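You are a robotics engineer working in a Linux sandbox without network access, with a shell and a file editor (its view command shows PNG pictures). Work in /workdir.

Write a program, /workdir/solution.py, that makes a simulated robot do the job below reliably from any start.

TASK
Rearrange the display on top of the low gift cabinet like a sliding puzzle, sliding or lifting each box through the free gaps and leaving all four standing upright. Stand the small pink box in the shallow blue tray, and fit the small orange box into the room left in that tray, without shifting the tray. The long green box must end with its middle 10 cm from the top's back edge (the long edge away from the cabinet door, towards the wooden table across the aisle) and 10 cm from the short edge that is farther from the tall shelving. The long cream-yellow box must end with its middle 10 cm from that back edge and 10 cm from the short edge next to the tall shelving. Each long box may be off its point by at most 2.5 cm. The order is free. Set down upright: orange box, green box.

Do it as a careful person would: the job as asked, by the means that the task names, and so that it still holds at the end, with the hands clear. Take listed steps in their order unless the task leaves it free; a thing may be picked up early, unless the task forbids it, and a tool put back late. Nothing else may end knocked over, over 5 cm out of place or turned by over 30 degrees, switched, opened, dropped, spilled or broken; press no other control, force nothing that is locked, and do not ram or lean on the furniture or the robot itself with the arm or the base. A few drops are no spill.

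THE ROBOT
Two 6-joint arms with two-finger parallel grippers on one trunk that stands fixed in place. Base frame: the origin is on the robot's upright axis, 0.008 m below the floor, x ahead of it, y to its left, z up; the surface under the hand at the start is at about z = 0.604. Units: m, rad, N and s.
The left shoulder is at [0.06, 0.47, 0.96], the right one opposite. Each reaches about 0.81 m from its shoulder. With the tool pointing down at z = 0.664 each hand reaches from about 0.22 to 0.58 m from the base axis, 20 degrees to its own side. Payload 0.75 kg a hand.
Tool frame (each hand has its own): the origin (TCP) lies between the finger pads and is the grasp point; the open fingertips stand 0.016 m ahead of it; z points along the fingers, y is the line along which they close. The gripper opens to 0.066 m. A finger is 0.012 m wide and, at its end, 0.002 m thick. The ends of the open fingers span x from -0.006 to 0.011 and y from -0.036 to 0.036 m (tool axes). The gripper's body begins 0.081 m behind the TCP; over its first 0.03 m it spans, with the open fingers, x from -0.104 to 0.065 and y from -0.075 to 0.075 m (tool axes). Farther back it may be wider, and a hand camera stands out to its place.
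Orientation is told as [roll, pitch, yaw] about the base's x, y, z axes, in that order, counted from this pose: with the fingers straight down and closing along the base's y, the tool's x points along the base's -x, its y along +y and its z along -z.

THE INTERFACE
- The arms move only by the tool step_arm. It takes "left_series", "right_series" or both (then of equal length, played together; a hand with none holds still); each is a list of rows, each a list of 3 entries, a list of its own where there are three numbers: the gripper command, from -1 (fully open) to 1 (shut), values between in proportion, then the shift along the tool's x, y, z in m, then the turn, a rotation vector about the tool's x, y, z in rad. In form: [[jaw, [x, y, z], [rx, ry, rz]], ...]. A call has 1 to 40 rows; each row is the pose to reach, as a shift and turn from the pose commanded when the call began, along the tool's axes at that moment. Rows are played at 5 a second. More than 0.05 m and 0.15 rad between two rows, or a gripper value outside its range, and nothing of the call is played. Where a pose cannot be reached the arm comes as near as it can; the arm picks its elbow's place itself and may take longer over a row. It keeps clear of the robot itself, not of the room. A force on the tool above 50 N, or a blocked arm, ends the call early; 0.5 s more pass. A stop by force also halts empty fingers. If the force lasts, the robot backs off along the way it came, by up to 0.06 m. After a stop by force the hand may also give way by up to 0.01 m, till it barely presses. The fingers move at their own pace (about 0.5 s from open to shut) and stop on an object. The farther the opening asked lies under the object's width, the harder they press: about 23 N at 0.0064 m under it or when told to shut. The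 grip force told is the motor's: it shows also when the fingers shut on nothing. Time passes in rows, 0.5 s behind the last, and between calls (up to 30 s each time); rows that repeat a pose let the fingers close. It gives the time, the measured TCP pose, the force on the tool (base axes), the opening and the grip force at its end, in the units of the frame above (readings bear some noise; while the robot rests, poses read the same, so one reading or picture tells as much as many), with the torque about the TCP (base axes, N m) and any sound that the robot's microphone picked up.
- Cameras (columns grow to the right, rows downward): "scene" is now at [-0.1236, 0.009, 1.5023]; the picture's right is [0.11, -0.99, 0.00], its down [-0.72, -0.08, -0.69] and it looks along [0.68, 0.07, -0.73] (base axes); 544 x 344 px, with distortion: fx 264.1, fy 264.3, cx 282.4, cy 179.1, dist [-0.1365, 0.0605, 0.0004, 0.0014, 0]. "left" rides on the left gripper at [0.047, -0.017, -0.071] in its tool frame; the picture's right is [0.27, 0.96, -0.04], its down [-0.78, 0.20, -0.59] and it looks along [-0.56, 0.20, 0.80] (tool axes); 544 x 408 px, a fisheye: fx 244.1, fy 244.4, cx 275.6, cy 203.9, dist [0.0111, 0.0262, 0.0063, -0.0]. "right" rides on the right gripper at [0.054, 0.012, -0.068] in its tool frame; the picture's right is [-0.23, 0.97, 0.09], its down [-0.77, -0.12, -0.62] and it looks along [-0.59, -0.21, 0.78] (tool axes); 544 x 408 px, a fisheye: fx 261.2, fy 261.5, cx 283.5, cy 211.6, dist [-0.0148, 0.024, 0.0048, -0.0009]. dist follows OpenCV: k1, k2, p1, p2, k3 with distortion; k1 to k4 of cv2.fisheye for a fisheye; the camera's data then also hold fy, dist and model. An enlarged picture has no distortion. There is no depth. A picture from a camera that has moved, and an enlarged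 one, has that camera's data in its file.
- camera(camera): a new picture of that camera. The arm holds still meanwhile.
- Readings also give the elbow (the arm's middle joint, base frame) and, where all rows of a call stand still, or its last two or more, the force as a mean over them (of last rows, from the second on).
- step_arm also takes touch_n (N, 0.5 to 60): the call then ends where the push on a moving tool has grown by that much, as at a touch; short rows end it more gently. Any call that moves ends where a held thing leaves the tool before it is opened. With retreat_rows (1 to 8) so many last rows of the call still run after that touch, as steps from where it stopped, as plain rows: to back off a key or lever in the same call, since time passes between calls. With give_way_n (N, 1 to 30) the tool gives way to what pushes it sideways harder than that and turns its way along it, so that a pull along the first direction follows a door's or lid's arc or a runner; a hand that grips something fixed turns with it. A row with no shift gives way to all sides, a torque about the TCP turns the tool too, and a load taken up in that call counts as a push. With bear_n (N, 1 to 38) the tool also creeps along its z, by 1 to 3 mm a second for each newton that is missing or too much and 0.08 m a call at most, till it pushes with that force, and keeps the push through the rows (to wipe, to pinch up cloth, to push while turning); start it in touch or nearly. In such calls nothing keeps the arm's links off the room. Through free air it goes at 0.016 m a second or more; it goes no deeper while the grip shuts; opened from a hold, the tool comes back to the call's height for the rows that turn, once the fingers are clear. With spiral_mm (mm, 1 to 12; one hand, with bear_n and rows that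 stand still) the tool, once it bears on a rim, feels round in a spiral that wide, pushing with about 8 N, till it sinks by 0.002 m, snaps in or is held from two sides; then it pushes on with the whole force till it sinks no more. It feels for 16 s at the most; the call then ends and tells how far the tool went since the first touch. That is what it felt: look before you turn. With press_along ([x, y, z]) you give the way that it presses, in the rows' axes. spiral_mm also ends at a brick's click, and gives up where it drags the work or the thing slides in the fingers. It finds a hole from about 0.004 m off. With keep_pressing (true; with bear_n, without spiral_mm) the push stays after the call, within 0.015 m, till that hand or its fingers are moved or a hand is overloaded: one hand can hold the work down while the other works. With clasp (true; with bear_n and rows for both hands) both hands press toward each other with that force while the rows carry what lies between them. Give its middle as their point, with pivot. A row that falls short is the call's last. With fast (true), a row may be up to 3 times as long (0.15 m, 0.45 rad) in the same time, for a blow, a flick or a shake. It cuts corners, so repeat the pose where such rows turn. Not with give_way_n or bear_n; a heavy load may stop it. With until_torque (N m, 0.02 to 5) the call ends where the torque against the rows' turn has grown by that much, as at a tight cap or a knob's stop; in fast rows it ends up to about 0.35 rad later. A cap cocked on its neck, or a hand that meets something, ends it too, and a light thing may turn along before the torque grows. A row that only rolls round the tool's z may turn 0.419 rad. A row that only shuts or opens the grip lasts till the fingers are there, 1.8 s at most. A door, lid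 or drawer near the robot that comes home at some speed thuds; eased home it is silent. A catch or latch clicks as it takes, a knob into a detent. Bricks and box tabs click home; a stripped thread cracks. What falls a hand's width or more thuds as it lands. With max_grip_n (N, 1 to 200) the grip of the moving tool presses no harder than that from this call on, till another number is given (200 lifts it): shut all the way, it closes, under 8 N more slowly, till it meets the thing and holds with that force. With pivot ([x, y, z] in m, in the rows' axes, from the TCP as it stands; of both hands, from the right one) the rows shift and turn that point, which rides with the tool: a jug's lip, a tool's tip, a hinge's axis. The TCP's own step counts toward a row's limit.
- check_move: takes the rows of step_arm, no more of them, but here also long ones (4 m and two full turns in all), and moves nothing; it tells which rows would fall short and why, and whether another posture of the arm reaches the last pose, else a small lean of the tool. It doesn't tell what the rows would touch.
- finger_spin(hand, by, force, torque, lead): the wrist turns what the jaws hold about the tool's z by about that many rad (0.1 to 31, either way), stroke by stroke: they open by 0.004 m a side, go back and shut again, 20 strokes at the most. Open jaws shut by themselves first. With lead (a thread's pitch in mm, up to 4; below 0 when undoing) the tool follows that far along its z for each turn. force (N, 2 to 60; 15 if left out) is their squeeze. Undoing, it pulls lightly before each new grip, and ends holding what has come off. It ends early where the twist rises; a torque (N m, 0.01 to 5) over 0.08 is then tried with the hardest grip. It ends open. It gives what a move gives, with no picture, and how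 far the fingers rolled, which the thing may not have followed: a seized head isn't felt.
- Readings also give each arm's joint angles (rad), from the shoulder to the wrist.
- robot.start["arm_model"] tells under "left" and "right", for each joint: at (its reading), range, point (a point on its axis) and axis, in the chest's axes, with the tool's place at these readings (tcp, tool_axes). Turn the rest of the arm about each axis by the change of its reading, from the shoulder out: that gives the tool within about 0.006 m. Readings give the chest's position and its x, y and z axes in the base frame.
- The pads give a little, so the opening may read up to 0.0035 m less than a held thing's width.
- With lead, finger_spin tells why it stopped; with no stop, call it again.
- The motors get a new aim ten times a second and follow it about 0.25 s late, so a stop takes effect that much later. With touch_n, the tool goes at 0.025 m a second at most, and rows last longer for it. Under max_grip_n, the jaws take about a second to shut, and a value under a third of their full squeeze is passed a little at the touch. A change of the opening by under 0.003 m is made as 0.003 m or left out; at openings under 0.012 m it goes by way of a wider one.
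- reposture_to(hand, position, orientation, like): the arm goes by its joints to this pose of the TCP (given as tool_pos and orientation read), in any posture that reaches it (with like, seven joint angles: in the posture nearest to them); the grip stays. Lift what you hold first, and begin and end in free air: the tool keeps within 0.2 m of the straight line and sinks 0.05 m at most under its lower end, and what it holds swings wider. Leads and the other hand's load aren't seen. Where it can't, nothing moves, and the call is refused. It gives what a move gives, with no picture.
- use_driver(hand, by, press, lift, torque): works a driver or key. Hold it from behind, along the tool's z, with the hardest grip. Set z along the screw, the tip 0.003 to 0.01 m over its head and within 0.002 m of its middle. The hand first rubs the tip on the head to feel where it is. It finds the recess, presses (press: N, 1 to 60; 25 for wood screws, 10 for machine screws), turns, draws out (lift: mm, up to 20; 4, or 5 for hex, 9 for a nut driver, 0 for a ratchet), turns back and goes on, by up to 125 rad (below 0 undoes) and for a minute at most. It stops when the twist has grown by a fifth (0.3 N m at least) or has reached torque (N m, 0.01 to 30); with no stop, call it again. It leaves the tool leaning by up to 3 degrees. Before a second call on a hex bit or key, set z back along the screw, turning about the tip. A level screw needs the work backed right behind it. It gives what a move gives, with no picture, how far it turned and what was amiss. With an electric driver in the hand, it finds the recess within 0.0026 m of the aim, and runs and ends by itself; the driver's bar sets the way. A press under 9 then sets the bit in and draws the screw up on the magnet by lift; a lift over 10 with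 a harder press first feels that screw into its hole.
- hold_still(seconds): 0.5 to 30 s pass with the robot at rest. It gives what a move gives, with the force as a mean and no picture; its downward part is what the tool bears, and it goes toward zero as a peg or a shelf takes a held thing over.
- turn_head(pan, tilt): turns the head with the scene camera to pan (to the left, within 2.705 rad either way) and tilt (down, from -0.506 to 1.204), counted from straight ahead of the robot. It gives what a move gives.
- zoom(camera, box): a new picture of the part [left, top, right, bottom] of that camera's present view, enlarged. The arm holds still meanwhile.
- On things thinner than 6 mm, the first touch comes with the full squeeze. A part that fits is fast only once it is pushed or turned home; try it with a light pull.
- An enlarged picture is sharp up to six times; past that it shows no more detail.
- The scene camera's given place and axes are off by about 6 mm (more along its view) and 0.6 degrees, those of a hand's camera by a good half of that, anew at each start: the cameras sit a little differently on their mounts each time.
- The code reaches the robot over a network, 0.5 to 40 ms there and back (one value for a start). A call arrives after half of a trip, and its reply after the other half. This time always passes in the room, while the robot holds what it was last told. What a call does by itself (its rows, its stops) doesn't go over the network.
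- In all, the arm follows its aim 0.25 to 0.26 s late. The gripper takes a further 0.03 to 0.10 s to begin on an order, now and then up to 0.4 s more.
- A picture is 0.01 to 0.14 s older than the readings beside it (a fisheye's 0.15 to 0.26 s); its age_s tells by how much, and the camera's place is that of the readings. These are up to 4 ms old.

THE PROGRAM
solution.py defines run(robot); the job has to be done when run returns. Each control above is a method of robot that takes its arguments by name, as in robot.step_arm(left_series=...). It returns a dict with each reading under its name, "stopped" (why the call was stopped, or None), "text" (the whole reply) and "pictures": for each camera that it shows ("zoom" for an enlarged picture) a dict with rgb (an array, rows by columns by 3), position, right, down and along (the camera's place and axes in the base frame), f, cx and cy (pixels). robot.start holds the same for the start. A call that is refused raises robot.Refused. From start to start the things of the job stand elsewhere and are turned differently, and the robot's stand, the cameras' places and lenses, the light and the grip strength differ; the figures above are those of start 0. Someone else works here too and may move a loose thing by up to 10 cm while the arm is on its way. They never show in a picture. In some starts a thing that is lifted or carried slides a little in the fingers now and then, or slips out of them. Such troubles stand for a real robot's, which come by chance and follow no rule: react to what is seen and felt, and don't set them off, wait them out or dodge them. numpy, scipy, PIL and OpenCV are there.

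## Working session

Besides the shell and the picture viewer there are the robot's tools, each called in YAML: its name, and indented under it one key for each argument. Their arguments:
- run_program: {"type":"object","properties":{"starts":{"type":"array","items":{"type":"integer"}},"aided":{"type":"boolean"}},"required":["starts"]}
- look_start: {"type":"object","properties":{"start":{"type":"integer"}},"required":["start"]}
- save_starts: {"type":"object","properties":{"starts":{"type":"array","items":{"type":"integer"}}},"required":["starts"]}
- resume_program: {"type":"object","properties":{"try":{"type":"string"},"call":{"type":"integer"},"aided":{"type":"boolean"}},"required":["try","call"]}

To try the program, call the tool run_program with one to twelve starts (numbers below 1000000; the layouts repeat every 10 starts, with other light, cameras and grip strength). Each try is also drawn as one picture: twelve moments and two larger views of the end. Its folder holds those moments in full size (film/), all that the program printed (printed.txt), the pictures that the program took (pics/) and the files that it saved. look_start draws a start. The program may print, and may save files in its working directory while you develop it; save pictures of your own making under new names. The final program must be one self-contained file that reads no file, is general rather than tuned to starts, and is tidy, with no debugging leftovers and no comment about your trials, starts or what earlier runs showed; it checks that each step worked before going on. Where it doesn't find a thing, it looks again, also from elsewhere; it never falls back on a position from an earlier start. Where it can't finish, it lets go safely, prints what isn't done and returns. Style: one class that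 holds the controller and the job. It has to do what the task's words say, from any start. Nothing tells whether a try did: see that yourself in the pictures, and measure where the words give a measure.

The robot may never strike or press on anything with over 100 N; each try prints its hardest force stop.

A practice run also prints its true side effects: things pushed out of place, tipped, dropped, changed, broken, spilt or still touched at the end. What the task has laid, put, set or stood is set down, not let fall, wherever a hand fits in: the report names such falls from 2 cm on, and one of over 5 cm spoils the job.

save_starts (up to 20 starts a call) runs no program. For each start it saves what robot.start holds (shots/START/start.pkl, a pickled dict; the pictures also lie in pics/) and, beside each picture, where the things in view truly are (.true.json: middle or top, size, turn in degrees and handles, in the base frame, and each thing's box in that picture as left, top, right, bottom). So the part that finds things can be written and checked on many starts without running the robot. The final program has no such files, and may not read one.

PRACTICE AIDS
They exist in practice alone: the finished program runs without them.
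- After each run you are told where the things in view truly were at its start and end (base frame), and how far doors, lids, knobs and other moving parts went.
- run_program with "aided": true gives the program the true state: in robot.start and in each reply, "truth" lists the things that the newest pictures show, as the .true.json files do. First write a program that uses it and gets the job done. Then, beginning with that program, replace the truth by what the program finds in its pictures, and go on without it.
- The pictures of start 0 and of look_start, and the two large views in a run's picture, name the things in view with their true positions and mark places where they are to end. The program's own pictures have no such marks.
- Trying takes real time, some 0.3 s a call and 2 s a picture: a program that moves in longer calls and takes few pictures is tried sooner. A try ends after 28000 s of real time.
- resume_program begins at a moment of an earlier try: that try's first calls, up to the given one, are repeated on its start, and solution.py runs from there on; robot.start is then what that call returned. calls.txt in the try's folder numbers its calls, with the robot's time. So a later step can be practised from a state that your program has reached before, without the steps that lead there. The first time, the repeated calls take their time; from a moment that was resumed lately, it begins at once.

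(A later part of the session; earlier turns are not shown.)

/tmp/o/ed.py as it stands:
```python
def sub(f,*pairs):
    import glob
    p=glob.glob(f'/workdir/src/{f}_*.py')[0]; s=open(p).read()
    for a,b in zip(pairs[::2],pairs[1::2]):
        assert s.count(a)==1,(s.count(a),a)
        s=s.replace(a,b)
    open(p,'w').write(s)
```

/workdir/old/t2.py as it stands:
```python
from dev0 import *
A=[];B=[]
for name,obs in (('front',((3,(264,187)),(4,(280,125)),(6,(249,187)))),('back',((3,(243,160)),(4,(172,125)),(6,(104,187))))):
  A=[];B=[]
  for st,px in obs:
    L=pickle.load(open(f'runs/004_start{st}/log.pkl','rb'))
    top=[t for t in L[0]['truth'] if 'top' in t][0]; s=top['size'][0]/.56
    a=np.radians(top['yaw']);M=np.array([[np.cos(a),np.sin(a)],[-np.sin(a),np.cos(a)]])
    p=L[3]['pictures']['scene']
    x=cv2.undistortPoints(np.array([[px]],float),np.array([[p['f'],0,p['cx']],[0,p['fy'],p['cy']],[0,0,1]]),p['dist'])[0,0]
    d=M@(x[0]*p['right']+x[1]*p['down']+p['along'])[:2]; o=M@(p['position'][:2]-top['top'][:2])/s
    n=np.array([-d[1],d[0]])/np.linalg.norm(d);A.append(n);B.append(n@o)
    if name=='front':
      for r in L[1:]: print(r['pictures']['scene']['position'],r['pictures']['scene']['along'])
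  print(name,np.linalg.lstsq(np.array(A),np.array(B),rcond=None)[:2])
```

```bash
cd /workdir && cat src/g_job.py src/z_dev.py
```

```text
# ---------------------------------------------------------------- the job

GRIP_FORCE = 8.0
MOST_STEPS, MOST_TROUBLES = 80, 12


class DisplayJob:
    """Looks, chooses a move, takes one step of it and looks again, till every box is in its place."""

    def __init__(self, robot):
        self.robot, self.reading = robot, robot.start
        self.arms = [make_arm(robot.start, hand) for hand in HANDS]
        self.active = None
        self.belief = first_belief()
        self.surveyed, self.missing = False, []
        self.zoom_box = None
        self.samples = {camera: [picture] for camera, picture in robot.start["pictures"].items()}
        self.palettes = {camera: find_palette(pictures) for camera, pictures in self.samples.items()}

    # ---- moving

    def act(self, control, **arguments):
        self.reading = getattr(self.robot, control)(**arguments)
        if self.belief.held:
            held = self.belief.held
            held.joints, held.gap = self.joints(held.arm), self.gap(held.arm)
        if self.reading["stopped"] or "out of reach" in self.reading["text"]:
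            if self.active:
                self.active.command = read_tool(self.reading, self.active.hand)
            raise RuntimeError(f"{control} stopped: {self.reading['stopped'] or 'out of reach'}")

    def joints(self, arm):
        return joint_angles(arm, read_tool(self.reading, arm.hand))

    def tool(self, arm):
        return sighted_tool(self.belief, arm, self.joints(arm)) @ tip_frame(self.belief, arm)

    def gap(self, arm):
        return self.reading[arm.hand + "_finger_gap"]

    def play(self, arm, commands):
        poses = [arm.command]
        for command in commands:
            distance, angle = apart(poses[-1], command)
            lift = (joint_angles(arm, poses[-1]) - joint_angles(arm, command))[1] * bool(self.belief.held)
            count = 1 + int(max(distance / 0.04, angle / 0.14, lift / MOST_LIFT))
            poses += between(poses[-1], command, np.arange(1, count + 1) / count)
        for first in range(1, len(poses), 40):
            part = np.array(poses[first:first + 40])
            rows = [[arm.jaw, step[:3, 3].tolist(), rotvec(step).tolist()] for step in inverse(arm.command) @ part]
            self.act("step_arm", max_grip_n=GRIP_FORCE, **{arm.hand + "_series": rows})
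            arm.command = part[-1]

    def set_jaws(self, arm, gap):
        arm.jaw = float(np.clip(1 - gap / 0.033, -1, 1))
        self.play(arm, [arm.command] * (2 if gap else 5))

    def drive(self, arm, path, free=True):
        """Follows a path of joint readings, leading the joints through their friction; in free air, learns the leads."""
        ways = [np.zeros(3)]
        for step in np.diff([self.joints(arm), *path], axis=0):
            ways.append(np.clip(ways[-1] + step[:3] / 0.003, -1, 1))
        shares = (1 + np.array(ways)[1:, None] * [[-1], [1]]) / 2
        reach = np.linalg.norm((tool_pose(arm, path) @ frame(z=-0.1))[:, :2, 3] - arm.shoulder[:2], axis=1)
        load = 1000 * np.prod(SIZES[self.belief.held.name]) if self.belief.held else 0
        commands = path.copy()
        commands[:, :3] += np.sum(shares * arm.leads, 1)
        commands[:, 1] -= shares[..., 1] @ SAG_BY_REACH * reach + shares[..., 1] @ SAG_BY_LOAD * load
        commands = np.minimum(commands, arm.limits[1])
        self.play(arm, tool_pose(arm, np.vstack([commands, commands[[-1, -1]]])))
        if free:
            aim, *nudged = tool_pose(arm, path[-1] + 1e-4 * np.eye(4, 6, -1))[:, :3, 3]
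            lag = 1e-4 * (aim - read_tool(self.reading, arm.hand)[:3, 3]) @ np.linalg.pinv(nudged - aim)
            arm.leads += 0.5 * shares[-1] * np.clip(lag, -0.01, 0.01)

    def swing(self, arm, joints):
        """A long move in free air."""
        start, end = self.joints(arm), np.clip(joints, *arm.limits)
        count = 3 + int(np.linalg.norm((end - start) / (0.06, 0.06, 0.07, 0.08, 0.08, 0.1)))
        self.drive(arm, start + easing(count)[:, None] * (end - start))

    def glide(self, arm, *targets, free=True):
        """Takes the true tool along straight lines through these poses."""
        poses = [self.tool(arm)]
        for target in targets:
            distance, angle = apart(poses[-1], target)
            poses += between(poses[-1], target, easing(1 + int(max(distance / 0.014, angle / 0.075))))
        self.drive(arm, np.clip(joints_for(self.belief, arm, np.array(poses[1:])), *arm.limits), free)

    def reach(self, arm, *targets):
        """Glides, and corrects till the tool rests on the last pose."""
        self.glide(arm, *targets)
        for allowed in (0.002, 0.0025, 0.003):
            if apart(self.tool(arm), targets[-1])[0] < allowed:
                return
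            self.glide(arm, targets[-1])
        if apart(self.tool(arm), targets[-1])[0] > 0.007:
            raise RuntimeError(f"the {arm.hand} hand doesn't get to its aim")

    def reposture(self, arm, pose):
        """Goes by the joints, after which the arm's commanded pose is known again."""
        self.act("reposture_to", hand=arm.hand, position=pose[:3, 3].tolist(),
                 orientation=Rotation.from_matrix((pose @ DOWN)[:3, :3]).as_euler("xyz").tolist(),
                 like=self.reading[arm.hand + "_joint angles"])
        arm.command, arm.leads = pose, np.array(LEADS)

    def use(self, arm):
        """Makes this arm, or none, the one that is out over the cabinet."""
        if self.active and self.active is not arm:
            self.swing(self.active, self.active.rest)
        self.active = arm

    # ---- seeing

    def view(self, camera, box=None, sample=True):
        reply = self.robot.zoom(camera=camera, box=box) if box else self.robot.camera(camera=camera)
        picture = reply["pictures"]["zoom" if box else camera]
        if sample and len(self.samples[camera]) < 3:
            self.samples[camera].append(picture)
            self.palettes[camera] = find_palette(self.samples[camera])
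        return make_view(camera, picture, self.palettes[camera])

    def hand_view(self, arm):
        view = self.view(arm.hand, sample=arm is self.active)
        view.arm, view.joints = arm, joint_angles(arm, view.pose @ inverse(arm.mount))
        shift = None if self.belief.held else fingertip_shift(view, arm.mount, self.gap(arm))
        if shift is not None:
            arm.tip_shifts.append(shift)
        return view

    def face(self, point):
        """Turns the head to a point and gives its whole view."""
        x, y, z = point - self.robot.start["pictures"]["scene"]["position"]
        self.act("turn_head", pan=float(np.arctan2(y, x)), tilt=float(min(np.arctan2(-z, np.hypot(x, y)), 1.2)))
        return self.view("scene", sample=self.zoom_box is None)

    def watch_cabinet(self):
        view = self.face(foot(self.belief, "cabinet")[:3, 3])
        corners = lattice((-0.56, 0.56), (-0.6, 0.6), (0.45, 0.7))
        pixels = project(view, carry(inverse(view.pose) @ solid(self.belief, "cabinet"), corners))
        pixels = np.clip(pixels, 0, view.rgb.shape[1::-1]).astype(int)
        self.zoom_box = pixels.min(0).tolist() + pixels.max(0).tolist()

    def clutter(self, turned):
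        """How busy the place looks where the shelving stands if the cabinet is turned so."""
        points = carry(shelving(self.belief, turned), lattice(*np.linspace((-0.42, -0.4, -0.8), (0.3, 0.4, 0), 12).T))
        view = self.face(points.mean(0))
        rough = cv2.morphologyEx(np.log(view.rgb[..., 1] + 8), cv2.MORPH_GRADIENT, disc(3)) > 0.15
        rough = np.float32(rough) * (1 - cv2.dilate(view.robot, disc(6)))
        pixels = project(view, carry(inverse(view.pose), points))
        return ndimage.map_coordinates(rough, pixels.T[::-1], order=0).mean()

    def survey(self):
        """Finds the cabinet, the things on it and its end that is next to the shelving."""
        for arm in self.arms:
            self.hand_view(arm)
            self.reposture(arm, tool_pose(arm, arm.rest))
            self.hand_view(arm)
        for turn in (0, 0.5, -0.5, 1.0, -1.0):
            ahead = frame(yaw=self.robot.start["head pan, tilt"][0] + turn) @ frame(0.5, 0, top_height(self.belief))
            places = lattice(np.arange(0.25, 0.85, 0.025), np.arange(-0.8, 0.8, 0.025))
            self.belief = search(first_belief(), [self.face(ahead[:3, 3])], "cabinet", places)[0]
            for _ in range(2):
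                self.watch_cabinet()
                views = [self.view("scene", self.zoom_box)]
                for name in BODIES:
                    self.belief = search(self.belief, views, name, places_on_top(self.belief))[0]
            edges = fit(self.belief, views, (7, 4, 2, 1), BODIES)[1]
            if support(edges, "cabinet")[1] > 0.7 and support(edges)[1] > 0.6:
                break
        else:
            raise RuntimeError("the cabinet wasn't found")
        if self.clutter(np.pi) > self.clutter(0):
            entry(self.belief, "cabinet")[3] += np.pi
        self.watch_cabinet()
        self.look()
        self.surveyed = True

    def look(self):
        """Updates the belief from the head's and the active hand's picture; tells whether all is as it was."""
        views = [self.view("scene", self.zoom_box)] + [self.hand_view(arm) for arm in self.arms if arm is self.active]
        before, (self.belief, self.missing) = self.belief, track(self.belief, views)
        standing = [name for name in THINGS if not is_held(before, name)]
        return not self.missing and all(displacement(before, self.belief, name) < 0.012 for name in standing)

    def look_around(self):
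        """Seeks what is missing: with the arms out of the way, then with each hand's camera over the cabinet."""
        self.withdraw()
        self.watch_cabinet()
        self.look()
        for arm in self.arms:
            if self.missing:
                x, y, _ = foot(self.belief, "cabinet")[:3, 3] - arm.shoulder
                self.use(arm)
                self.swing(arm, np.array([np.arctan2(y, x), 0.3, 1.7, 0, 1.5, 0]))
                self.look()

    # ---- handling

    def check_scene(self):
        if not self.look():
            raise RuntimeError("something isn't where it was")

    def holding(self):
        held = self.belief.held
        return bool(held) and 0.6 < held.gap / held.width < 1.1

    def check_hold(self):
        if self.belief.held and not self.holding():
            raise RuntimeError(f"the {self.belief.held.name} box isn't in the fingers")

    def pick(self, move):
        """Comes down on a box in two stages, with a look after each, and lifts it."""
        def over(height):
            return foot(self.belief, name) @ frame(z=height) @ move.grasp

        arm, name, width = move.arm, move.name, size(self.belief, move.name)[1]
        self.set_jaws(arm, width + 0.015)
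        for heights in ([0.055], [0.045, 0]):
            self.reach(arm, *map(over, heights))
            self.check_scene()
        if apart(self.tool(arm), over(0))[0] > 0.0025:
            self.reach(arm, over(0))
        grip = inverse(sighted_tool(self.belief, arm, self.joints(arm))) @ foot(self.belief, name)
        self.belief.held = SimpleNamespace(name=name, arm=arm, joints=self.joints(arm), grip=grip,
                                           gap=width, width=width, origin=spot_of(self.belief, name))
        self.belief.dropped = None
        assume(self.belief, name, 0, [0.002] * 3 + [0.03] * 3)
        self.set_jaws(arm, 0)
        self.check_hold()
        self.glide(arm, frame(z=CARRY) @ self.tool(arm))

    def put(self, move):
        """Lowers the held box to just above its goal, looks once more and sets it down."""
        goal = inverse(foot(self.belief, move.anchor)) @ frame(*move.goal)
        self.reach(move.arm, *frame(z=(0.02, 0.009)) @ frame(*move.goal) @ move.grasp)
        self.check_hold()
        self.check_scene()
        self.set_down(foot(self.belief, move.anchor) @ goal)

    def set_down(self, place):
        """Lowers the held box till the hand no longer follows, lets go and rises."""
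        arm = self.belief.held.arm
        pose = place @ held_grasp(self.belief)
        self.reach(arm, frame(z=0.005) @ pose)
        for depth in np.arange(0.002, 0.016, 0.003):
            self.glide(arm, frame(z=-depth) @ pose, free=False)
            if self.tool(arm)[2, 3] > pose[2, 3] - depth + 0.0015:
                break
        else:
            raise RuntimeError(f"the {self.belief.held.name} box finds no ground")
        self.let_go()
        self.glide(arm, *frame(z=(0.02, HOVER)) @ self.tool(arm))

    def let_go(self):
        held = self.belief.held
        x, y, _, yaw = spot_of(self.belief, held.name)
        assume(self.belief, held.name, (x, y, ground(self.belief, held.name, (x, y)), yaw, 0, 0),
               (0.005, 0.005, 0.001, 0.05, 0, 0))
        loosen(self.belief, held.name + " size", (0, 0.04, 0))
        self.belief.held = None
        self.set_jaws(held.arm, held.width + 0.012)

    def step(self, move):
        """Takes the next step of a move: to the box, up with it, to its goal or down with it."""
        self.use(move.arm)
        if self.belief.held:
            aim = frame(*move.route[-1]) @ move.grasp
        else:
            aim = frame(z=HOVER) @ foot(self.belief, move.name) @ move.grasp
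        distance, angle = apart(self.tool(move.arm), aim)
        there = distance < 0.025 and angle < 0.2
        if self.belief.held and there:
            self.put(move)
        elif self.belief.held:
            self.glide(move.arm, *frame(*move.route.T) @ move.grasp)
        elif there:
            self.pick(move)
        else:
            self.swing(move.arm, joints_for(self.belief, move.arm, aim))
        self.check_hold()
        self.look()

    def recover(self):
        """After a trouble: opens a hand that has lost its box, rises into free air and looks afresh."""
        arm = self.active
        if self.belief.held and not self.holding():
            self.belief.dropped = self.belief.held.name
            self.let_go()
        if arm:
            if self.belief.held:
                rise = top_height(self.belief) + CARRY - foot(self.belief, self.belief.held.name)[2, 3]
            else:
                rise = top_height(self.belief) + SIZES["pink"][2] + HOVER - self.tool(arm)[2, 3]
            self.glide(arm, frame(z=max(rise, 0)) @ self.tool(arm), free=False)
            self.reposture(arm, arm.command)
        self.look()

    def withdraw(self):
        """Sets down what is held at the first free spot on its way back, and draws the arm back."""
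        held = self.belief.held
        if held:
            way = held.origin - spot_of(self.belief, held.name)
            spots = held.origin - np.linspace((*way[:2], 0, wrap(way[3])), 0, 12)
            place = frame(*next(iter(spots[box_strain(self.belief, held.name, spots) < 1]), held.origin))
            self.glide(held.arm, frame(z=CARRY) @ place @ held_grasp(self.belief))
            self.set_down(place)
        self.use(None)

    def advance(self):
        """Does the next thing; tells whether there may be more to do."""
        if self.missing and not self.belief.held:
            self.look_around()
            return not self.missing
        moves = plan(self.belief, self.arms, only_aside=bool(self.missing))
        if moves:
            self.step(moves[0])
        elif self.active:
            self.withdraw()
            self.look()
        else:
            return False
        return True

    def run(self):
        troubles, troubled = 0, False
        for _ in range(MOST_STEPS):
            try:
                if not self.surveyed:
                    self.survey()
                elif troubled:
                    self.recover()
                elif troubles >= MOST_TROUBLES or not self.advance():
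                    break
                troubled = False
            except (RuntimeError, self.robot.Refused) as trouble:
                print("Trouble:", trouble)
                troubles, troubled = troubles + 1, True
                if troubles > (MOST_TROUBLES if self.surveyed else 1):
                    break
        self.finish()

    def finish(self):
        try:
            self.withdraw()
        except (RuntimeError, self.robot.Refused) as trouble:
            print("The hand may not be clear:", trouble)
        for name in self.missing:
            print(f"Not found: the {name}{' box' * (name in BOXES)}.")
        for name in misplaced(self.belief) if self.surveyed else BOXES:
            print(f"Not done: the {name} box doesn't stand in its place.")


def run(robot):
    DisplayJob(robot).run()


# ================================================================ development wrapper
import pickle, time, traceback, copy, builtins
_DEV = open('dev.txt', 'w')


def print(*a):
    builtins.print(*a, file=_DEV, flush=True)
    if not str(a[0]).startswith((' ', 'STEP', 'clutter')): builtins.print(' '.join(map(str, a))[:700 if 'File' in str(a[0]) else 150])


np.set_printoptions(precision=1, suppress=True, linewidth=250)
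_NAME = {'gift': 'cabinet', 'jelly': 'pink', 'coin': 'tray', 'pudding': 'orange', 'butter': 'cream', 'matcha': 'green'}


class _Spy:
    def __init__(self, robot):
        self._r, self.start, self.Refused, self.n, self.truth, self.pics, self.time = robot, robot.start, robot.Refused, 0, {}, [], 0

    def __getattr__(self, name):
        def call(**k):
            self.n += 1
            r = getattr(self._r, name)(**k)
            self.time = r.get('time', self.time)
            for t in r.get('truth', []):
                if t['name'].split()[0] in _NAME and 'door' not in t['name']: self.truth[_NAME[t['name'].split()[0]]] = t
            for key, p in r['pictures'].items(): self.pics.append((self.n, key, p))
            for line in r['text'].split('\n'):
                if 'time' in r and not line.startswith(('left', 'right', 'time', 'chest', 'head')): print('   TEXT', self.n, line)
            return r
        return call


class _Dev(DisplayJob):
    log = []
    drives = []

    def look(self):
        before = copy.deepcopy(self.belief); n = len(self.robot.pics); t = time.process_time()
        global track
        plain = track
        def spy(b, views):
            r = plain(b, views); self.edges = fit(r[0], views, (1,), BODIES)[1]; self.moved = [(n, round(1e3 * displacement(b, r[0], n))) for n in THINGS if not is_held(b, n) and displacement(b, r[0], n) > 0.012]; return r
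        track = spy
        try: out = super().look()
        finally: track = plain
        b, T = self.belief, self.robot.truth
        self.log.append(dict(n=self.robot.n, before=before, after=copy.deepcopy(b), pics=self.robot.pics[n:], palettes=copy.deepcopy(self.palettes), arm=copy.deepcopy(self.active), truth=dict(T), reading={k: v for k, v in self.reading.items() if k != 'pictures'}))
        s = ' '.join('%s %d/%d' % (k[:3], 100 * support(self.edges, k)[1], support(self.edges, k)[0]) for k in BODIES)
        extra = ''
        if self.active:
            extra = ' hand %d/%d slack %s' % (100 * support(self.edges, None, self.active.hand)[1], support(self.edges, None, self.active.hand)[0], entry(b, self.active.hand + ' slack') * 1e3)
        if b.held:
            g = held_grasp(b); extra += ' HELD %s depth %.1f lean %.1f side %.1f twist %.1f gap %.1f' % (g[:2, 3] * 1e3, (size(b, b.held.name)[2] - g[2, 3]) * 1e3, np.degrees(np.arcsin(g[2, 0])), np.degrees(g[2, 1]), np.degrees(g[0, 1]), 1e3 * (b.held.gap - b.held.width))
        print('  look%d #%d t%.0f cpu%.1f' % (len(self.log) - 1, self.robot.n, self.robot.time, time.process_time() - t), s, extra, '' if out else 'MOVED %s MISSING %s' % (self.moved, self.missing), self.errors())
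        return out

    def errors(self):
        b, T, out = self.belief, self.robot.truth, ''
        if len(T) < 6: return out
        base = frame(*T['cabinet']['top'], np.radians(T['cabinet']['yaw']))
        d = {n: solid(b, n)[:3, 3] - T[n]['centre'] for n in THINGS}; m = np.median(list(d.values()), 0)
        for n in THINGS:
            if np.abs(d[n] - m).max() > 0.004 or T[n]['tilt'] > 2: out += ' ERR %s %s tilt %s' % (n, (d[n] - m) * 1e3, T[n]['tilt'])
        return out

    def drive(self, arm, path, free=True):
        q0, leads = self.joints(arm), arm.leads.copy()
        super().drive(arm, path, free)
        e = tool_pose(arm, self.joints(arm)) - tool_pose(arm, path[-1])
        self.drives.append(dict(n=self.robot.n, hand=arm.hand, q0=q0, path=path, q=self.joints(arm), cmd=joint_angles(arm, arm.command), leads=leads, free=free, held=self.belief.held and self.belief.held.name))
        print('      drive #%d' % self.robot.n, arm.hand[0], len(path), '' if free else 'DOWN', 'err', e[:3, 3] * 1e3, 'dq', (path[-1] - self.joints(arm)) * 1e3, 'F', self.reading[arm.hand + '_force'])

    def set_jaws(self, arm, gap):
        super().set_jaws(arm, gap)
        print('      jaws #%d %.1f -> %.1f, %.1f N' % (self.robot.n, gap * 1e3, self.gap(arm) * 1e3, self.reading[arm.hand + '_grasp_force']))

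    def clutter(self, turned):
        c = super().clutter(turned); print('clutter', round(turned, 2), round(float(c), 3)); return c

    def step(self, m):
        print('STEP', m.name, 'DETOUR' * m.detour, m.arm.hand, 'held' if self.belief.held else 'free', 'lean %.0f' % np.degrees(np.arcsin(m.grasp[2, 0])), 'grasp', m.grasp[:3, 3] * 1e3, 'goal', m.goal[:3] * 1e3, '%.0f' % np.degrees(m.goal[3]), 'vias', len(m.route) - 2, 'cost %.2f' % m.cost)
        super().step(m)


def run(robot):
    job = _Dev(_Spy(robot)); t = time.time()
    try:
        job.run()
    except BaseException:
        print(traceback.format_exc()[-600:])
    b = job.belief
    print('END real %.0f looks %d' % (time.time() - t, len(job.log)))
    print(' tips', [(len(a.tip_shifts), tip_frame(b, a)[:3, 3] * 1e3, entry(b, a.hand + ' mount')[:3] * -1e3) for a in job.arms])
    pickle.dump(dict(looks=job.log, drives=job.drives, start=robot.start, pics=job.robot.pics[:12]), open('log.pkl', 'wb'))
```

```bash
cd /workdir && cat src/d_model.py src/e_fit.py
```

```text
# ---------------------------------------------------------------- the model of the scene
# A belief is a mean and a covariance over the entries below, which are given with their first spreads.
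# A body's entries are x, y, lift over the cabinet's top, yaw and two tilts; a held box's count from its grip.
# A solid is the 4 x 4 matrix that takes the unit cube about the origin to a body.

SPREADS = {"scale": [0.04], "floor": [0.007], "head": [0.006] * 3 + [0.009] * 3,
           **{name: [0.03, 0.03, 0, 0.2, 0, 0] for name in BODIES},
           **{name + " size": [0.012 * (name in THINGS)] * 3 for name in BODIES},
           **{hand + " joints": [0.018, 0.01, 0.013, 0.052, 0.025, 0.03] for hand in HANDS},
           **{hand + " mount": [0.004] * 3 + [0.006] * 3 for hand in HANDS},
           **{hand + " slack": [0.001] * 3 + [0.005] * 3 for hand in HANDS}}
SLOTS = {key: slice(end - len(spread), end)
         for (key, spread), end in zip(SPREADS.items(), itertools.accumulate(map(len, SPREADS.values())))}
RESTING_DRIFT, HELD_DRIFT = (0.001, 0.001, 0, 0.015, 0, 0), (0.003, 0.0003, 0.005, 0.003, 0.003, 0.06)


def first_belief():
    spread = np.concatenate(list(SPREADS.values()))
    return SimpleNamespace(mean=np.zeros(len(spread)), cov=np.diag(spread ** 2), found=[], held=None, dropped=None)


def variant(belief, **changes):
    return SimpleNamespace(**{**vars(belief), "mean": belief.mean.copy(), "cov": belief.cov.copy(), **changes})


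def entry(belief, key):
    return belief.mean[SLOTS[key]]


def doubt(belief, key):
    return np.sqrt(np.abs(np.diag(belief.cov)[SLOTS[key]]))


def loosen(belief, key, spread):
    belief.cov[SLOTS[key], SLOTS[key]] += np.diag(np.square(spread))


def assume(belief, key, value, spread=None):
    """Replaces all that was known of one entry."""
    belief.mean[SLOTS[key]] = value
    belief.cov[SLOTS[key]] = belief.cov[:, SLOTS[key]] = 0
    loosen(belief, key, SPREADS[key] if spread is None else spread)


def scale(belief):
    return 1 + entry(belief, "scale")[0]


def is_held(belief, name):
    return belief.held is not None and belief.held.name == name


def size(belief, name):
    nominal = scale(belief) * np.array(SIZES[name])
    if is_held(belief, name):
        # A carton gives in the grip.
        nominal[1] = belief.held.gap
    return nominal * (1 + entry(belief, name + " size"))


def top_height(belief):
    return FLOOR + entry(belief, "floor")[0] + size(belief, "cabinet")[2]


def sighted_tool(belief, arm, joints):
    """The tool's pose at these joint readings, as its camera tells it."""
    offset = entry(belief, arm.hand + " mount") + entry(belief, arm.hand + " slack")
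    return tool_pose(arm, joints + entry(belief, arm.hand + " joints")) @ motion(offset[:3], offset[3:])


def foot(belief, name):
    """The frame in the middle of a thing's underside, or of the cabinet's top."""
    x, y, lift, yaw, *tilts = entry(belief, name)
    held = belief.held
    if is_held(belief, name):
        return sighted_tool(belief, held.arm, held.joints) @ motion((x, y, lift), (*tilts, yaw)) @ held.grip
    return frame(x, y, top_height(belief) + lift, yaw) @ motion(turn=(*tilts, 0))


def solid(belief, name, pose=None):
    shape = np.diag([*size(belief, name), 1])
    shape[2, 3] = shape[2, 2] / (-2 if name == "cabinet" else 2)
    return (foot(belief, name) if pose is None else pose) @ shape


def displacement(first, second, name):
    """How far a thing's corners lie apart in two beliefs."""
    ours, theirs = (carry(solid(belief, name), lattice(*[(-0.5, 0.5)] * 3)) for belief in (first, second))
    return np.linalg.norm(ours[:, None] - theirs, axis=2).min(1).max()


def ground(belief, name, place):
    """How far over the cabinet's top a thing stands that has its middle at this place."""
    if name not in BOXES or "tray" not in belief.found:
        return 0
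    return TRAY_FLOOR * (np.abs(inverse(solid(belief, "tray")) @ frame(*place))[:2, 3].max() < 0.5)


def true_camera(belief, view):
    if view.camera in HANDS:
        return sighted_tool(belief, view.arm, view.joints) @ view.arm.mount
    return view.pose @ motion(*entry(belief, "head").reshape(2, 3))


# ---------------------------------------------------------------- fitting the model to pictures

def cube_edges(count=48):
    """Points along the unit cube's edges, with the edge's direction and its two faces' normals."""
    rows, axes = [], np.eye(3)
    for axis, a, b in itertools.product(range(3), (-1, 1), (-1, 1)):
        first, second = a * axes[(axis + 1) % 3], b * axes[(axis + 2) % 3]
        rows += [((first + second) / 2 + t * axes[axis], axes[axis], first, second)
                 for t in np.linspace(-0.46, 0.46, count)]
    return np.array(rows).transpose(1, 0, 2)


EDGES = cube_edges()
BLURS = (20, 12, 7, 4, 2, 1)
FILLING = lattice(np.linspace(-0.47, 0.47, 7), np.linspace(-0.45, 0.45, 4), (-0.45, 0.1, 0.48))


def cast(solids, eye, directions):
    """For each solid, how many lengths of each direction lie between the eye and it."""
    depths = []
    for name, solid in solids.items():
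        back = inverse(solid)
        start, step = carry(back, eye[None]), directions @ back[:3, :3].T + 1e-12
        near = (-0.5 * np.sign(step) - start) / step
        enter, leave = near.max(-1), (near + 1 / np.abs(step)).min(-1)
        hit = (enter < leave) & (enter > 0)
        if name == "tray":
            opening = (np.abs(start + step * enter[..., None])[..., :2] < 0.47).all(-1)
            enter = np.where(opening, leave - 1e-4, enter)
        depths.append(np.where(hit, enter, np.inf))
    return np.array(depths)


def first_hit(solids, eye, directions):
    depths = cast(solids, eye, directions)
    return np.where(np.isinf(depths.min(0)), "room", np.array(list(solids))[depths.argmin(0)])


def outline(view, camera, solids, name):
    """Sample points on the edges of one body that the view should show."""
    points, along, first, second = EDGES
    local = inverse(camera) @ solids[name]
    eye = inverse(local)[:3, 3]
    faces = (first @ eye > 0.5).astype(int) + (second @ eye > 0.5)
    inner = 0.99 * points
    if name == "tray":
        # Its walls flare, so its outline is the rim, less the round corners.
        faces = 1 * ((points[:, 2] > 0.49) & (np.abs(np.sum(points * along, 1)) < 0.38))
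        inner = points * (0.99, 0.99, 1)
    if name == "cabinet":
        # At the front, its outline is that of the door, which stands out a little under the top.
        front = points[:, 1] < -0.49
        faces = faces * (points[:, 2] > 0) * ~(front & ((faces == 2) | (points[:, 2] < 0.49)))
        points = points - np.outer(front, (0, 0.055, 0.019))
    spots = carry(local, points)
    pixels = project(view, spots)
    tangent = project(view, carry(local, points + 1e-3 * along)) - pixels
    speed = np.linalg.norm(tangent, axis=1) + 1e-9
    normal = tangent[:, ::-1] * (1, -1) / speed[:, None]
    normal *= np.sign(np.sum(normal * (pixels - project(view, carry(local, inner))), 1))[:, None]
    spaced = np.diff(np.cumsum(np.minimum(4 * speed, 1)) // 1, prepend=0) > 0
    keep = (faces > 0) & spaced & (spots[:, 2] > 0.3 * np.linalg.norm(spots, axis=1))
    keep &= ((pixels > 3) & (pixels < np.array(view.rgb.shape[1::-1]) - 4)).all(1)
    index = np.flatnonzero(keep)
    others = {k: s for k, s in solids.items() if k != name}
    if others:
        depth = cast(others, camera[:3, 3], spots[index] @ camera[:3, :3].T)
        if name != "cabinet" and "cabinet" in others:
            depth[list(others).index("cabinet")] = np.inf
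        index = index[(1 - depth.min(0)) * np.linalg.norm(spots[index], axis=1) < 0.002 * (name != "cabinet")]
    beyond = rays(view, pixels[index] + 3 * normal[index]) @ camera[:3, :3].T
    return SimpleNamespace(view=view, name=name, points=points[index], pixels=pixels[index],
                           normal=normal[index], crease=faces[index] == 2,
                           behind=first_hit(solids, camera[:3, 3], beyond))


def profile(edge, blur):
    """How much the picture looks like the body's edge at each offset along the samples' normals."""
    view, step = edge.view, max(0.5, blur / 3)
    window = int(round(max(blur, 4) / step))
    reach = 10 + window
    grid = edge.pixels[:, None] + edge.normal[:, None] * step * np.arange(0.5 - reach, reach)[:, None]

    def sample(image):
        return cv2.remap(image, grid.astype(np.float32), None, cv2.INTER_LINEAR)

    def sides(values):
        sums = np.pad(np.cumsum(values, 1), ((0, 0), (1, 0))) / window
        middle = sums[:, window:-window]
        return middle - sums[:, :-2 * window], sums[:, 2 * window:] - middle

    inside, spill = sides(sample(view.maps[edge.name]))
    outside = np.zeros_like(inside)
    for name in set(edge.behind) & set(view.maps):
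        chosen = edge.behind == name
        outside[chosen] = sides(sample(view.maps[name]))[1][chosen]
    hidden = sum(sides(sample(view.robot)))
    score = np.clip(inside - spill, 0, 1) * (0.15 + 0.85 * outside) * ramp(hidden, 0.4, 0.1)
    if blur < 3:
        change = np.linalg.norm(np.diff(sample(view.rgb), axis=1), axis=2)[:, window - 1:1 - window] / step
        peak = (change / (ndimage.maximum_filter1d(change, 5, axis=1) + 1e-6)) ** 4
        crease = 0.5 * inside * spill * ramp(change, 3, 15)
        score = np.where(edge.crease[:, None], crease, 1.5 * score * change / (change + 8)) * peak
    else:
        score = np.where(edge.crease[:, None], 0, score ** 2)
    edge.offsets, edge.score, edge.open = step * np.arange(-10, 11), score, hidden[:, 10] < 0.1


def match(edge, moved, blur):
    """For each sample, the offset of the nearest likely edge and the trust in it."""
    weight = edge.score * np.exp(-0.5 * ((edge.offsets - moved[:, None]) / blur) ** 2)
    total = weight.sum(1) + 1e-9
    return weight @ edge.offsets / total, total / (total + 0.3)


def fit(prior, views, blurs, names):
    """An iterated Kalman step that lays the bodies' edges on the views' edges; gives the belief and the edges."""
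    def in_cameras(guess):
        backs = inverse(np.array([true_camera(guess, view) for view in views]))
        return backs[:, None] @ np.array([solid(guess, name) for name in names])

    belief, probe = variant(prior), variant(prior)
    variances, axes = np.linalg.eigh(prior.cov)
    root = (axes * np.sqrt(np.abs(variances)))[:, variances > 1e-12]
    drift, hessian, edges = np.zeros(root.shape[1]), np.eye(root.shape[1]), []
    for blur in blurs:
        solids, here, nudges = {name: solid(belief, name) for name in belief.found}, in_cameras(belief), []
        for column in root.T:
            probe.mean = belief.mean + 1e-3 * column
            nudges.append(1e3 * (in_cameras(probe) - here))
        nudges, edges, slopes = np.array(nudges), [], []
        for (v, view), (n, name) in itertools.product(enumerate(views), enumerate(names)):
            edge = outline(view, true_camera(belief, view), solids, name)
            if len(edge.points):
                profile(edge, blur)
                beside = project(view, carry(here[v, n], edge.points)[:, None] + 1e-5 * np.eye(3))
                gradient = 1e5 * np.einsum("sij,sj->si", beside - edge.pixels[:, None], edge.normal)
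                slopes.append(np.einsum("si,psi->sp", gradient, carry(nudges[:, v, n], edge.points)))
                edges.append(edge)
        if not edges:
            break
        slope, change = np.vstack(slopes), np.zeros(len(drift))
        for _ in range(8):
            for edge, part in zip(edges, slopes):
                edge.offset, edge.trust = match(edge, part @ change, blur)
            weighted = slope.T * np.concatenate([e.trust for e in edges]) / (4 + blur ** 2)
            hessian = weighted @ slope + np.eye(len(drift))
            change = np.linalg.solve(hessian, weighted @ np.concatenate([e.offset for e in edges]) - drift)
        drift = drift + change
        belief.mean = prior.mean + root @ drift
    belief.cov = root @ inverse(hessian) @ root.T
    return belief, edges


def support(edges, name=None, camera=None):
    """How many outline samples are in plain sight, and the share of them that lies on an edge."""
    trust = [e.trust[e.open & ~e.crease] for e in edges
             if name in (None, e.name) and camera in (None, e.view.camera)]
    trust = np.concatenate(trust + [np.zeros(0)])
    return len(trust), float(np.sum(trust > 0.5) / max(len(trust), 1))


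def merit(count, share):
    return count * (share - 0.4)


def likeness(view, name):
    """A map that is 1 where the picture shows this body, its print included, and -1 where it shows the background."""
    own = cv2.morphologyEx(sum(view.maps[n] for n in THINGS if name in (n, "cabinet")), cv2.MORPH_CLOSE, disc(9))
    own = np.maximum(own, ndimage.binary_fill_holes(own > 0.5) * view.maps["room"])
    if name == "cabinet":
        return 0.4 * own + (1 - own) * (view.maps["cabinet"] - view.maps["room"])
    return own - (1 - own) * (view.maps["cabinet"] + view.maps["tray"] + view.maps["room"])


def cover(belief, views, name):
    """How many cells of the pictures should show a thing, and how many more show its colour than what is behind it."""
    solids, area, total = {n: solid(belief, n) for n in belief.found}, 0, 0
    for view in views:
        cells, camera = np.argwhere(view.robot[::5, ::5] == 0) * 5, true_camera(belief, view)
        sights = rays(view, cells[:, ::-1]) @ camera[:3, :3].T
        shown = first_hit(solids, camera[:3, 3], sights) == name
        behind = first_hit({n: s for n, s in solids.items() if n != name}, camera[:3, 3], sights[shown])
        lead = view.maps[name][tuple(cells[shown].T)].sum() - sum(
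            cv2.morphologyEx(view.maps[n], cv2.MORPH_OPEN, disc(3))[tuple(cells[shown][behind == n].T)].sum()
            for n in set(behind) - {"room"})
        # A view from close by counts no more than one from afar.
        weight = min(1, 200 / (len(behind) + 1))
        area, total = area + weight * len(behind), total + weight * lead
    return area, total


def search(belief, views, name, places, lying=False):
    """Seeks a body at these places; gives a belief with its best pose, and that pose's support."""
    yaws = np.radians(np.arange(0, 360 if name == "cabinet" else 180, 12))
    lift, roll = lying * size(belief, name)[1] / 2, lying * np.pi / 2
    solids = solid(belief, name, frame(*places.T, top_height(belief) + lift, yaws[:, None]) @ motion(turn=(roll, 0, 0)))
    score = 0
    for view in views:
        gain = np.pad(cv2.blur(likeness(view, name), (5, 5)), 1)
        pixels = project(view, carry(inverse(true_camera(belief, view)) @ solids, FILLING))
        pixels = np.clip(pixels + 1.5, 0, np.array(gain.shape[::-1]) - 1).astype(int)
        score = score + gain[pixels[..., 1], pixels[..., 0]].mean(-1)
    results = []
    for turn in np.argsort(-score.max(1))[:len(yaws) // 2]:
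        guess = variant(belief, cov=0 * belief.cov, found=[n for n in BODIES if n in (name, *belief.found)])
        place = places[score[turn].argmax()]
        assume(guess, name, (*place, lift + ground(belief, name, place), yaws[turn], roll, 0))
        loosen(guess, "scale", doubt(belief, "scale") * (name not in BOXES))
        guess, edges = fit(guess, views, (12, 7, 4, 2, 2), [name])
        results.append((guess, support(edges)))
    guess, backing = max(results, key=lambda result: merit(*result[1]))
    guess.cov = belief.cov.copy()
    assume(guess, name, entry(guess, name))
    return guess, backing


def search_askew(belief, views, name):
    """Fits a box that may lean, starting from tilts to all sides."""
    results = []
    for tilts in ((0, 0), (0.2, 0), (-0.2, 0), (0, 0.12), (0, -0.12)):
        guess = variant(belief, cov=0 * belief.cov)
        assume(guess, name, (*entry(belief, name)[:4], *tilts), (0.02, 0.02, 0.005, 0.2, 0.2, 0.2))
        guess, edges = fit(guess, views, (12, 7, 4, 2, 2), [name])
        results.append((guess, support(edges)))
    return max(results, key=lambda result: merit(*result[1]))


def places_on_top(belief):
    return carry(solid(belief, "cabinet"), lattice(np.linspace(-0.5, 0.5, 55), np.linspace(-0.6, 0.6, 36), [0]))[:, :2]


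def seek_anew(belief, views, name, backing):
    """A belief with another pose of this thing if one fits clearly better, by outline and by colour; else None."""
    if backing[1] > 0.75:
        return None
    guesses = [search(belief, views, name, places_on_top(belief))]
    if name == belief.dropped and guesses[0][1][1] < 0.7:
        odd = search_askew(guesses[0][0], views, name), search(belief, views, name, places_on_top(belief), lying=True)
        guesses += [(guess, (count, share - 0.15)) for guess, (count, share) in odd if tilt(foot(guess, name)) > 0.08]
    guess, new_backing = max(guesses, key=lambda result: merit(*result[1]))
    if displacement(belief, guess, name) < 0.008:
        return None
    by_outline = merit(*new_backing) - merit(*backing)
    by_colour = cover(guess, views, name)[1] - max(cover(belief, views, name)[1], 0)
    return guess if by_outline > 6 and by_colour > max(0, 32 - 2 * by_outline) else None


def track(belief, views):
    """Updates a belief from new views; also gives the things that are missing."""
    prior = variant(belief)
    standing, moved, missing = [name for name in THINGS if not is_held(belief, name)], False, []
    loosen(prior, "head", [0.0002] * 6)
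    for hand in HANDS:
        assume(prior, hand + " slack", 0)
        loosen(prior, hand + " joints", [0.001] * 6)
    for name in THINGS:
        loosen(prior, name, RESTING_DRIFT if name in standing else HELD_DRIFT)
    # The head's view goes first, so that a thing's move isn't taken for an error of the hand.
    for count in range(len(views)):
        belief, edges = fit(prior, views[:count + 1], BLURS, BODIES)
        for name in standing:
            guess = seek_anew(belief, views[:count + 1], name, support(edges, name))
            if guess:
                assume(prior, name, entry(guess, name), np.maximum(SPREADS[name], doubt(guess, name)))
                moved = True
    if moved:
        belief = fit(prior, views, BLURS, BODIES)[0]
    for name in standing:
        area, total = cover(belief, views, name)
        if total < -0.25 * area - 8 or doubt(belief, name)[3] > 0.1:
            missing.append(name)
    return belief, missing
```

```bash
cd /workdir && cat t2.py t8.py ed.py build.sh lg.sh
```

```text
from dev import *
import lay
def sim(b,arms,verbose=True):
    out=[]; worst=0; cnt={n:0 for n in BOXES}
    for k in range(9):
        pend=[n for n in BOXES if not in_place(b,n)]
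        if not pend: break
        t=time.time(); m=(plan(b,arms)+[None])[0]; t=time.time()-t
        if m is None: out.append('FAIL '+str(pend)); worst=99; break
        m.cost+=route(b,m)[1]
        base=foot(b,'tray') if m.name in SMALL else target_point(b,m.name); rel=inverse(base)@frame(*m.goal)
        entry(b,m.name)[:]=(*m.goal[:2],0,m.goal[3],0,0); worst=max(worst,m.cost)
        out.append('%s%s %s t%d d%d g(%d,%d,%d) turn%d v%d c%.1f %.0fs'%('' if in_place(b,m.name) else 'DETOUR ',m.name[:3],m.arm.hand[0],round(np.degrees(np.arcsin(m.grasp[2,0]))),round(1e3*(size(b,m.name)[2]-m.grasp[2,3])),*np.round(rel[:2,3]*1e3),round(wrap(np.degrees(heading(rel)),180)),np.degrees(m.route[-1,3]-m.route[0,3]),len(m.route)-2,m.cost,t))
    else: worst=98
    return out,worst
if __name__=='__main__':
  for st in map(int,sys.argv[1:]):
    S=pickle.load(open(f'shots/{st}/start.pkl','rb')); T=tru(lay.truth(st).values())
    b=true_belief(T); arms=[make_arm(S,h) for h in HANDS]; t=time.time()
    for a in arms: a.command=tool_pose(a,a.rest)
    out,w=sim(b,arms)
    print(st,'%.1fs'%(time.time()-t),' | '.join(out),flush=True)
from t2 import *
BS=[true_belief(tru(lay.truth(st).values())) for st in range(10)]; SS=[pickle.load(open(f'shots/{st}/start.pkl','rb')) for st in range(10)]
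def free(b,n):
    pts=carry(solid(b,n),RING)
    if np.abs(carry(inverse(solid(b,'cabinet')),pts)[:,:2]).max()>.52: return False
    return all(clearance(pts,[solid(b,o)])>.012 and clearance(carry(solid(b,o),RING),[solid(b,n)])>.012 for o in THINGS if o!=n)
def case(seed,mix):
    import copy
    R=np.random.default_rng(seed)
    while True:
        i=R.integers(10); j=R.integers(10) if mix else i; b=copy.deepcopy(BS[i]); o=BS[j]
        if mix: entry(b,'cabinet')[[0,1,3]]+=R.normal(size=3)*(.01,.03,.04)
        for n in THINGS:
            rel=inverse(foot(o,'cabinet'))@foot(o,n); rel[:3,3]*=scale(b)/scale(o); f=foot(b,'cabinet')@rel
            entry(b,n)[:]=(*f[:2,3],0,heading(f),0,0)
        for n in (THINGS if mix else [BOXES[R.integers(4)]]):
            keep=entry(b,n).copy()
            for _ in range(50):
                a=R.uniform(0,7); d=R.uniform(0,.04) if mix else R.uniform(.03,.1)
                entry(b,n)[:]=keep+(d*np.cos(a),d*np.sin(a),0,R.uniform(-1.6,1.6) if mix and n not in LONG else R.normal()*.15,0,0)
                if free(b,n): break
            else: entry(b,n)[:]=keep
        arms=[make_arm(SS[i],h) for h in HANDS]
        for a in arms: a.command=tool_pose(a,a.rest); entry(b,a.hand+' joints')[:]=R.normal(size=6)*SPREADS['left joints']
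        far=max(min(np.linalg.norm(f[:2,3]-a.shoulder[:2]) for a in arms) for f in (foot(b,'tray'),target_point(b,'green'),target_point(b,'cream')))
        if far<.612: return b,arms,(i,j,round(far,3))
if __name__=='__main__':
  W=[]
  for seed in range(int(sys.argv[1]),int(sys.argv[2])):
    b,arms,info=case(seed,int(sys.argv[3])); t=time.time(); out,w=sim(b,arms); W.append(w)
    if w>5 or len(out)>4: print(seed,*info,'%.0fs'%(time.time()-t),' | '.join(out),flush=True)
  print(np.percentile(W,[25,50,75,90,95]))
def sub(f,*pairs):
    import glob
    p=glob.glob(f'/workdir/src/{f}_*.py')[0]; s=open(p).read()
    for a,b in zip(pairs[::2],pairs[1::2]):
        assert s.count(a)==1,(s.count(a),a)
        s=s.replace(a,b)
    open(p,'w').write(s)
#!/bin/sh
cd /workdir; if [ "$1" = final ]; then cat src/[a-y]_*.py > solution.py; else cat src/[a-z]_*.py > solution.py; fi; python3 -m py_compile solution.py && wc -l solution.py
#!/bin/sh
# lg.sh run pattern before after
f=$(ls runs/$1/dev.txt runs/$1/*/dev.txt 2>/dev/null | head -1)
sed -e 's/slack \[[^]]*\]//' -e 's/cpu[0-9.]* //' -e 's/ dq \[[^]]*\]//' -e 's/  */ /g' $f | grep -m1 -B$3 -A$4 -e "$2" | cut -c1-${5:-230}
```

```bash
cd /workdir && export OMP_NUM_THREADS=1 && python3 - <<'E'
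from ed import sub
sub('f', "np.minimum((joints - arm.limits[0]) / 3, arm.limits[1] - joints).min((0, -1)), 0.1)", "np.minimum((joints - arm.limits[0]) / (1, 1, 3, 1, 1, 1), arm.limits[1] - joints).min((0, -1)), 0.1)")
E
./build.sh && (python3 t2.py 0 1 2 3 4 > /tmp/a.txt & python3 t2.py 5 6 7 8 9 > /tmp/b.txt; wait; cat /tmp/a.txt /tmp/b.txt)
```

```text
1383 solution.py
0 10.5s pin l t0 d18 g(43,0,-90) turn4 v2 c1.1 5s | cre r t10 d18 g(0,0,0) turn-17 v0 c0.7 5s | ora l t-20 d18 g(-38,0,-90) turn-6 v2 c2.0 0s | gre l t0 d18 g(0,0,0) turn0 v0 c0.6 0s
1 2.2s pin l t-30 d8 g(-30,0,-90) turn24 v0 c2.7 1s | ora l t-10 d18 g(41,0,-90) turn15 v2 c1.7 0s | gre l t0 d18 g(-7,0,0) turn11 v0 c0.8 0s | cre r t10 d18 g(0,0,0) turn-8 v0 c0.6 0s
2 8.1s pin l t0 d18 g(43,0,-90) turn72 v2 c1.8 4s | gre l t0 d18 g(0,0,0) turn5 v0 c0.5 3s | cre r t-20 d18 g(0,0,-75) turn-78 v0 c1.8 1s | ora l t-20 d18 g(-43,0,-90) turn75 v0 c1.9 0s
3 1.3s pin r t-30 d8 g(-37,0,-90) turn-16 v0 c3.3 1s | ora r t-10 d18 g(41,0,-90) turn18 v0 c2.1 0s | gre l t-10 d18 g(0,0,0) turn-5 v0 c0.7 0s | cre r t0 d18 g(7,0,0) turn0 v0 c0.7 0s
4 1.5s pin l t-10 d18 g(-46,0,-90) turn49 v0 c1.1 1s | ora l t10 d18 g(46,0,-90) turn4 v2 c1.0 0s | gre l t0 d18 g(0,0,0) turn8 v0 c0.5 0s | cre l t0 d18 g(0,0,0) turn4 v0 c0.5 0s
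5 2.9s ora l t-30 d8 g(-31,0,-90) turn49 v2 c4.0 2s | pin l t10 d8 g(42,0,90) turn0 v2 c2.1 0s | gre l t0 d18 g(0,0,0) turn-13 v0 c0.6 0s | cre r t10 d18 g(0,0,0) turn0 v0 c0.5 0s
6 2.1s pin r t0 d18 g(47,0,-90) turn-4 v2 c0.9 1s | gre r t0 d18 g(0,0,0) turn-17 v0 c0.6 1s | cre r t30 d8 g(0,0,0) turn-2 v0 c1.4 0s | ora r t-10 d18 g(-47,0,-90) turn-62 v0 c1.2 0s
7 8.5s gre l t0 d18 g(0,0,-45) turn-45 v0 c1.0 5s | cre r t30 d18 g(0,0,-15) turn-16 v0 c1.3 3s | ora l t-10 d18 g(-43,0,-90) turn85 v2 c1.5 1s | pin l t30 d8 g(38,0,-90) turn-66 v2 c2.9 0s
8 25.5s gre l t20 d18 g(0,0,0) turn0 v0 c0.8 15s | cre r t0 d18 g(0,0,0) turn6 v0 c0.5 7s | pin r t20 d18 g(-37,0,-90) turn-14 v2 c2.7 3s | ora r t0 d18 g(42,0,-90) turn-3 v0 c1.4 0s
9 6.2s gre l t10 d18 g(0,0,0) turn-2 v0 c0.7 4s | cre r t20 d18 g(0,0,-15) turn-16 v0 c0.9 2s | pin l t-10 d18 g(37,0,-90) turn81 v2 c2.4 1s | ora l t0 d18 g(-41,0,-90) turn-83 v0 c1.5 0s
```

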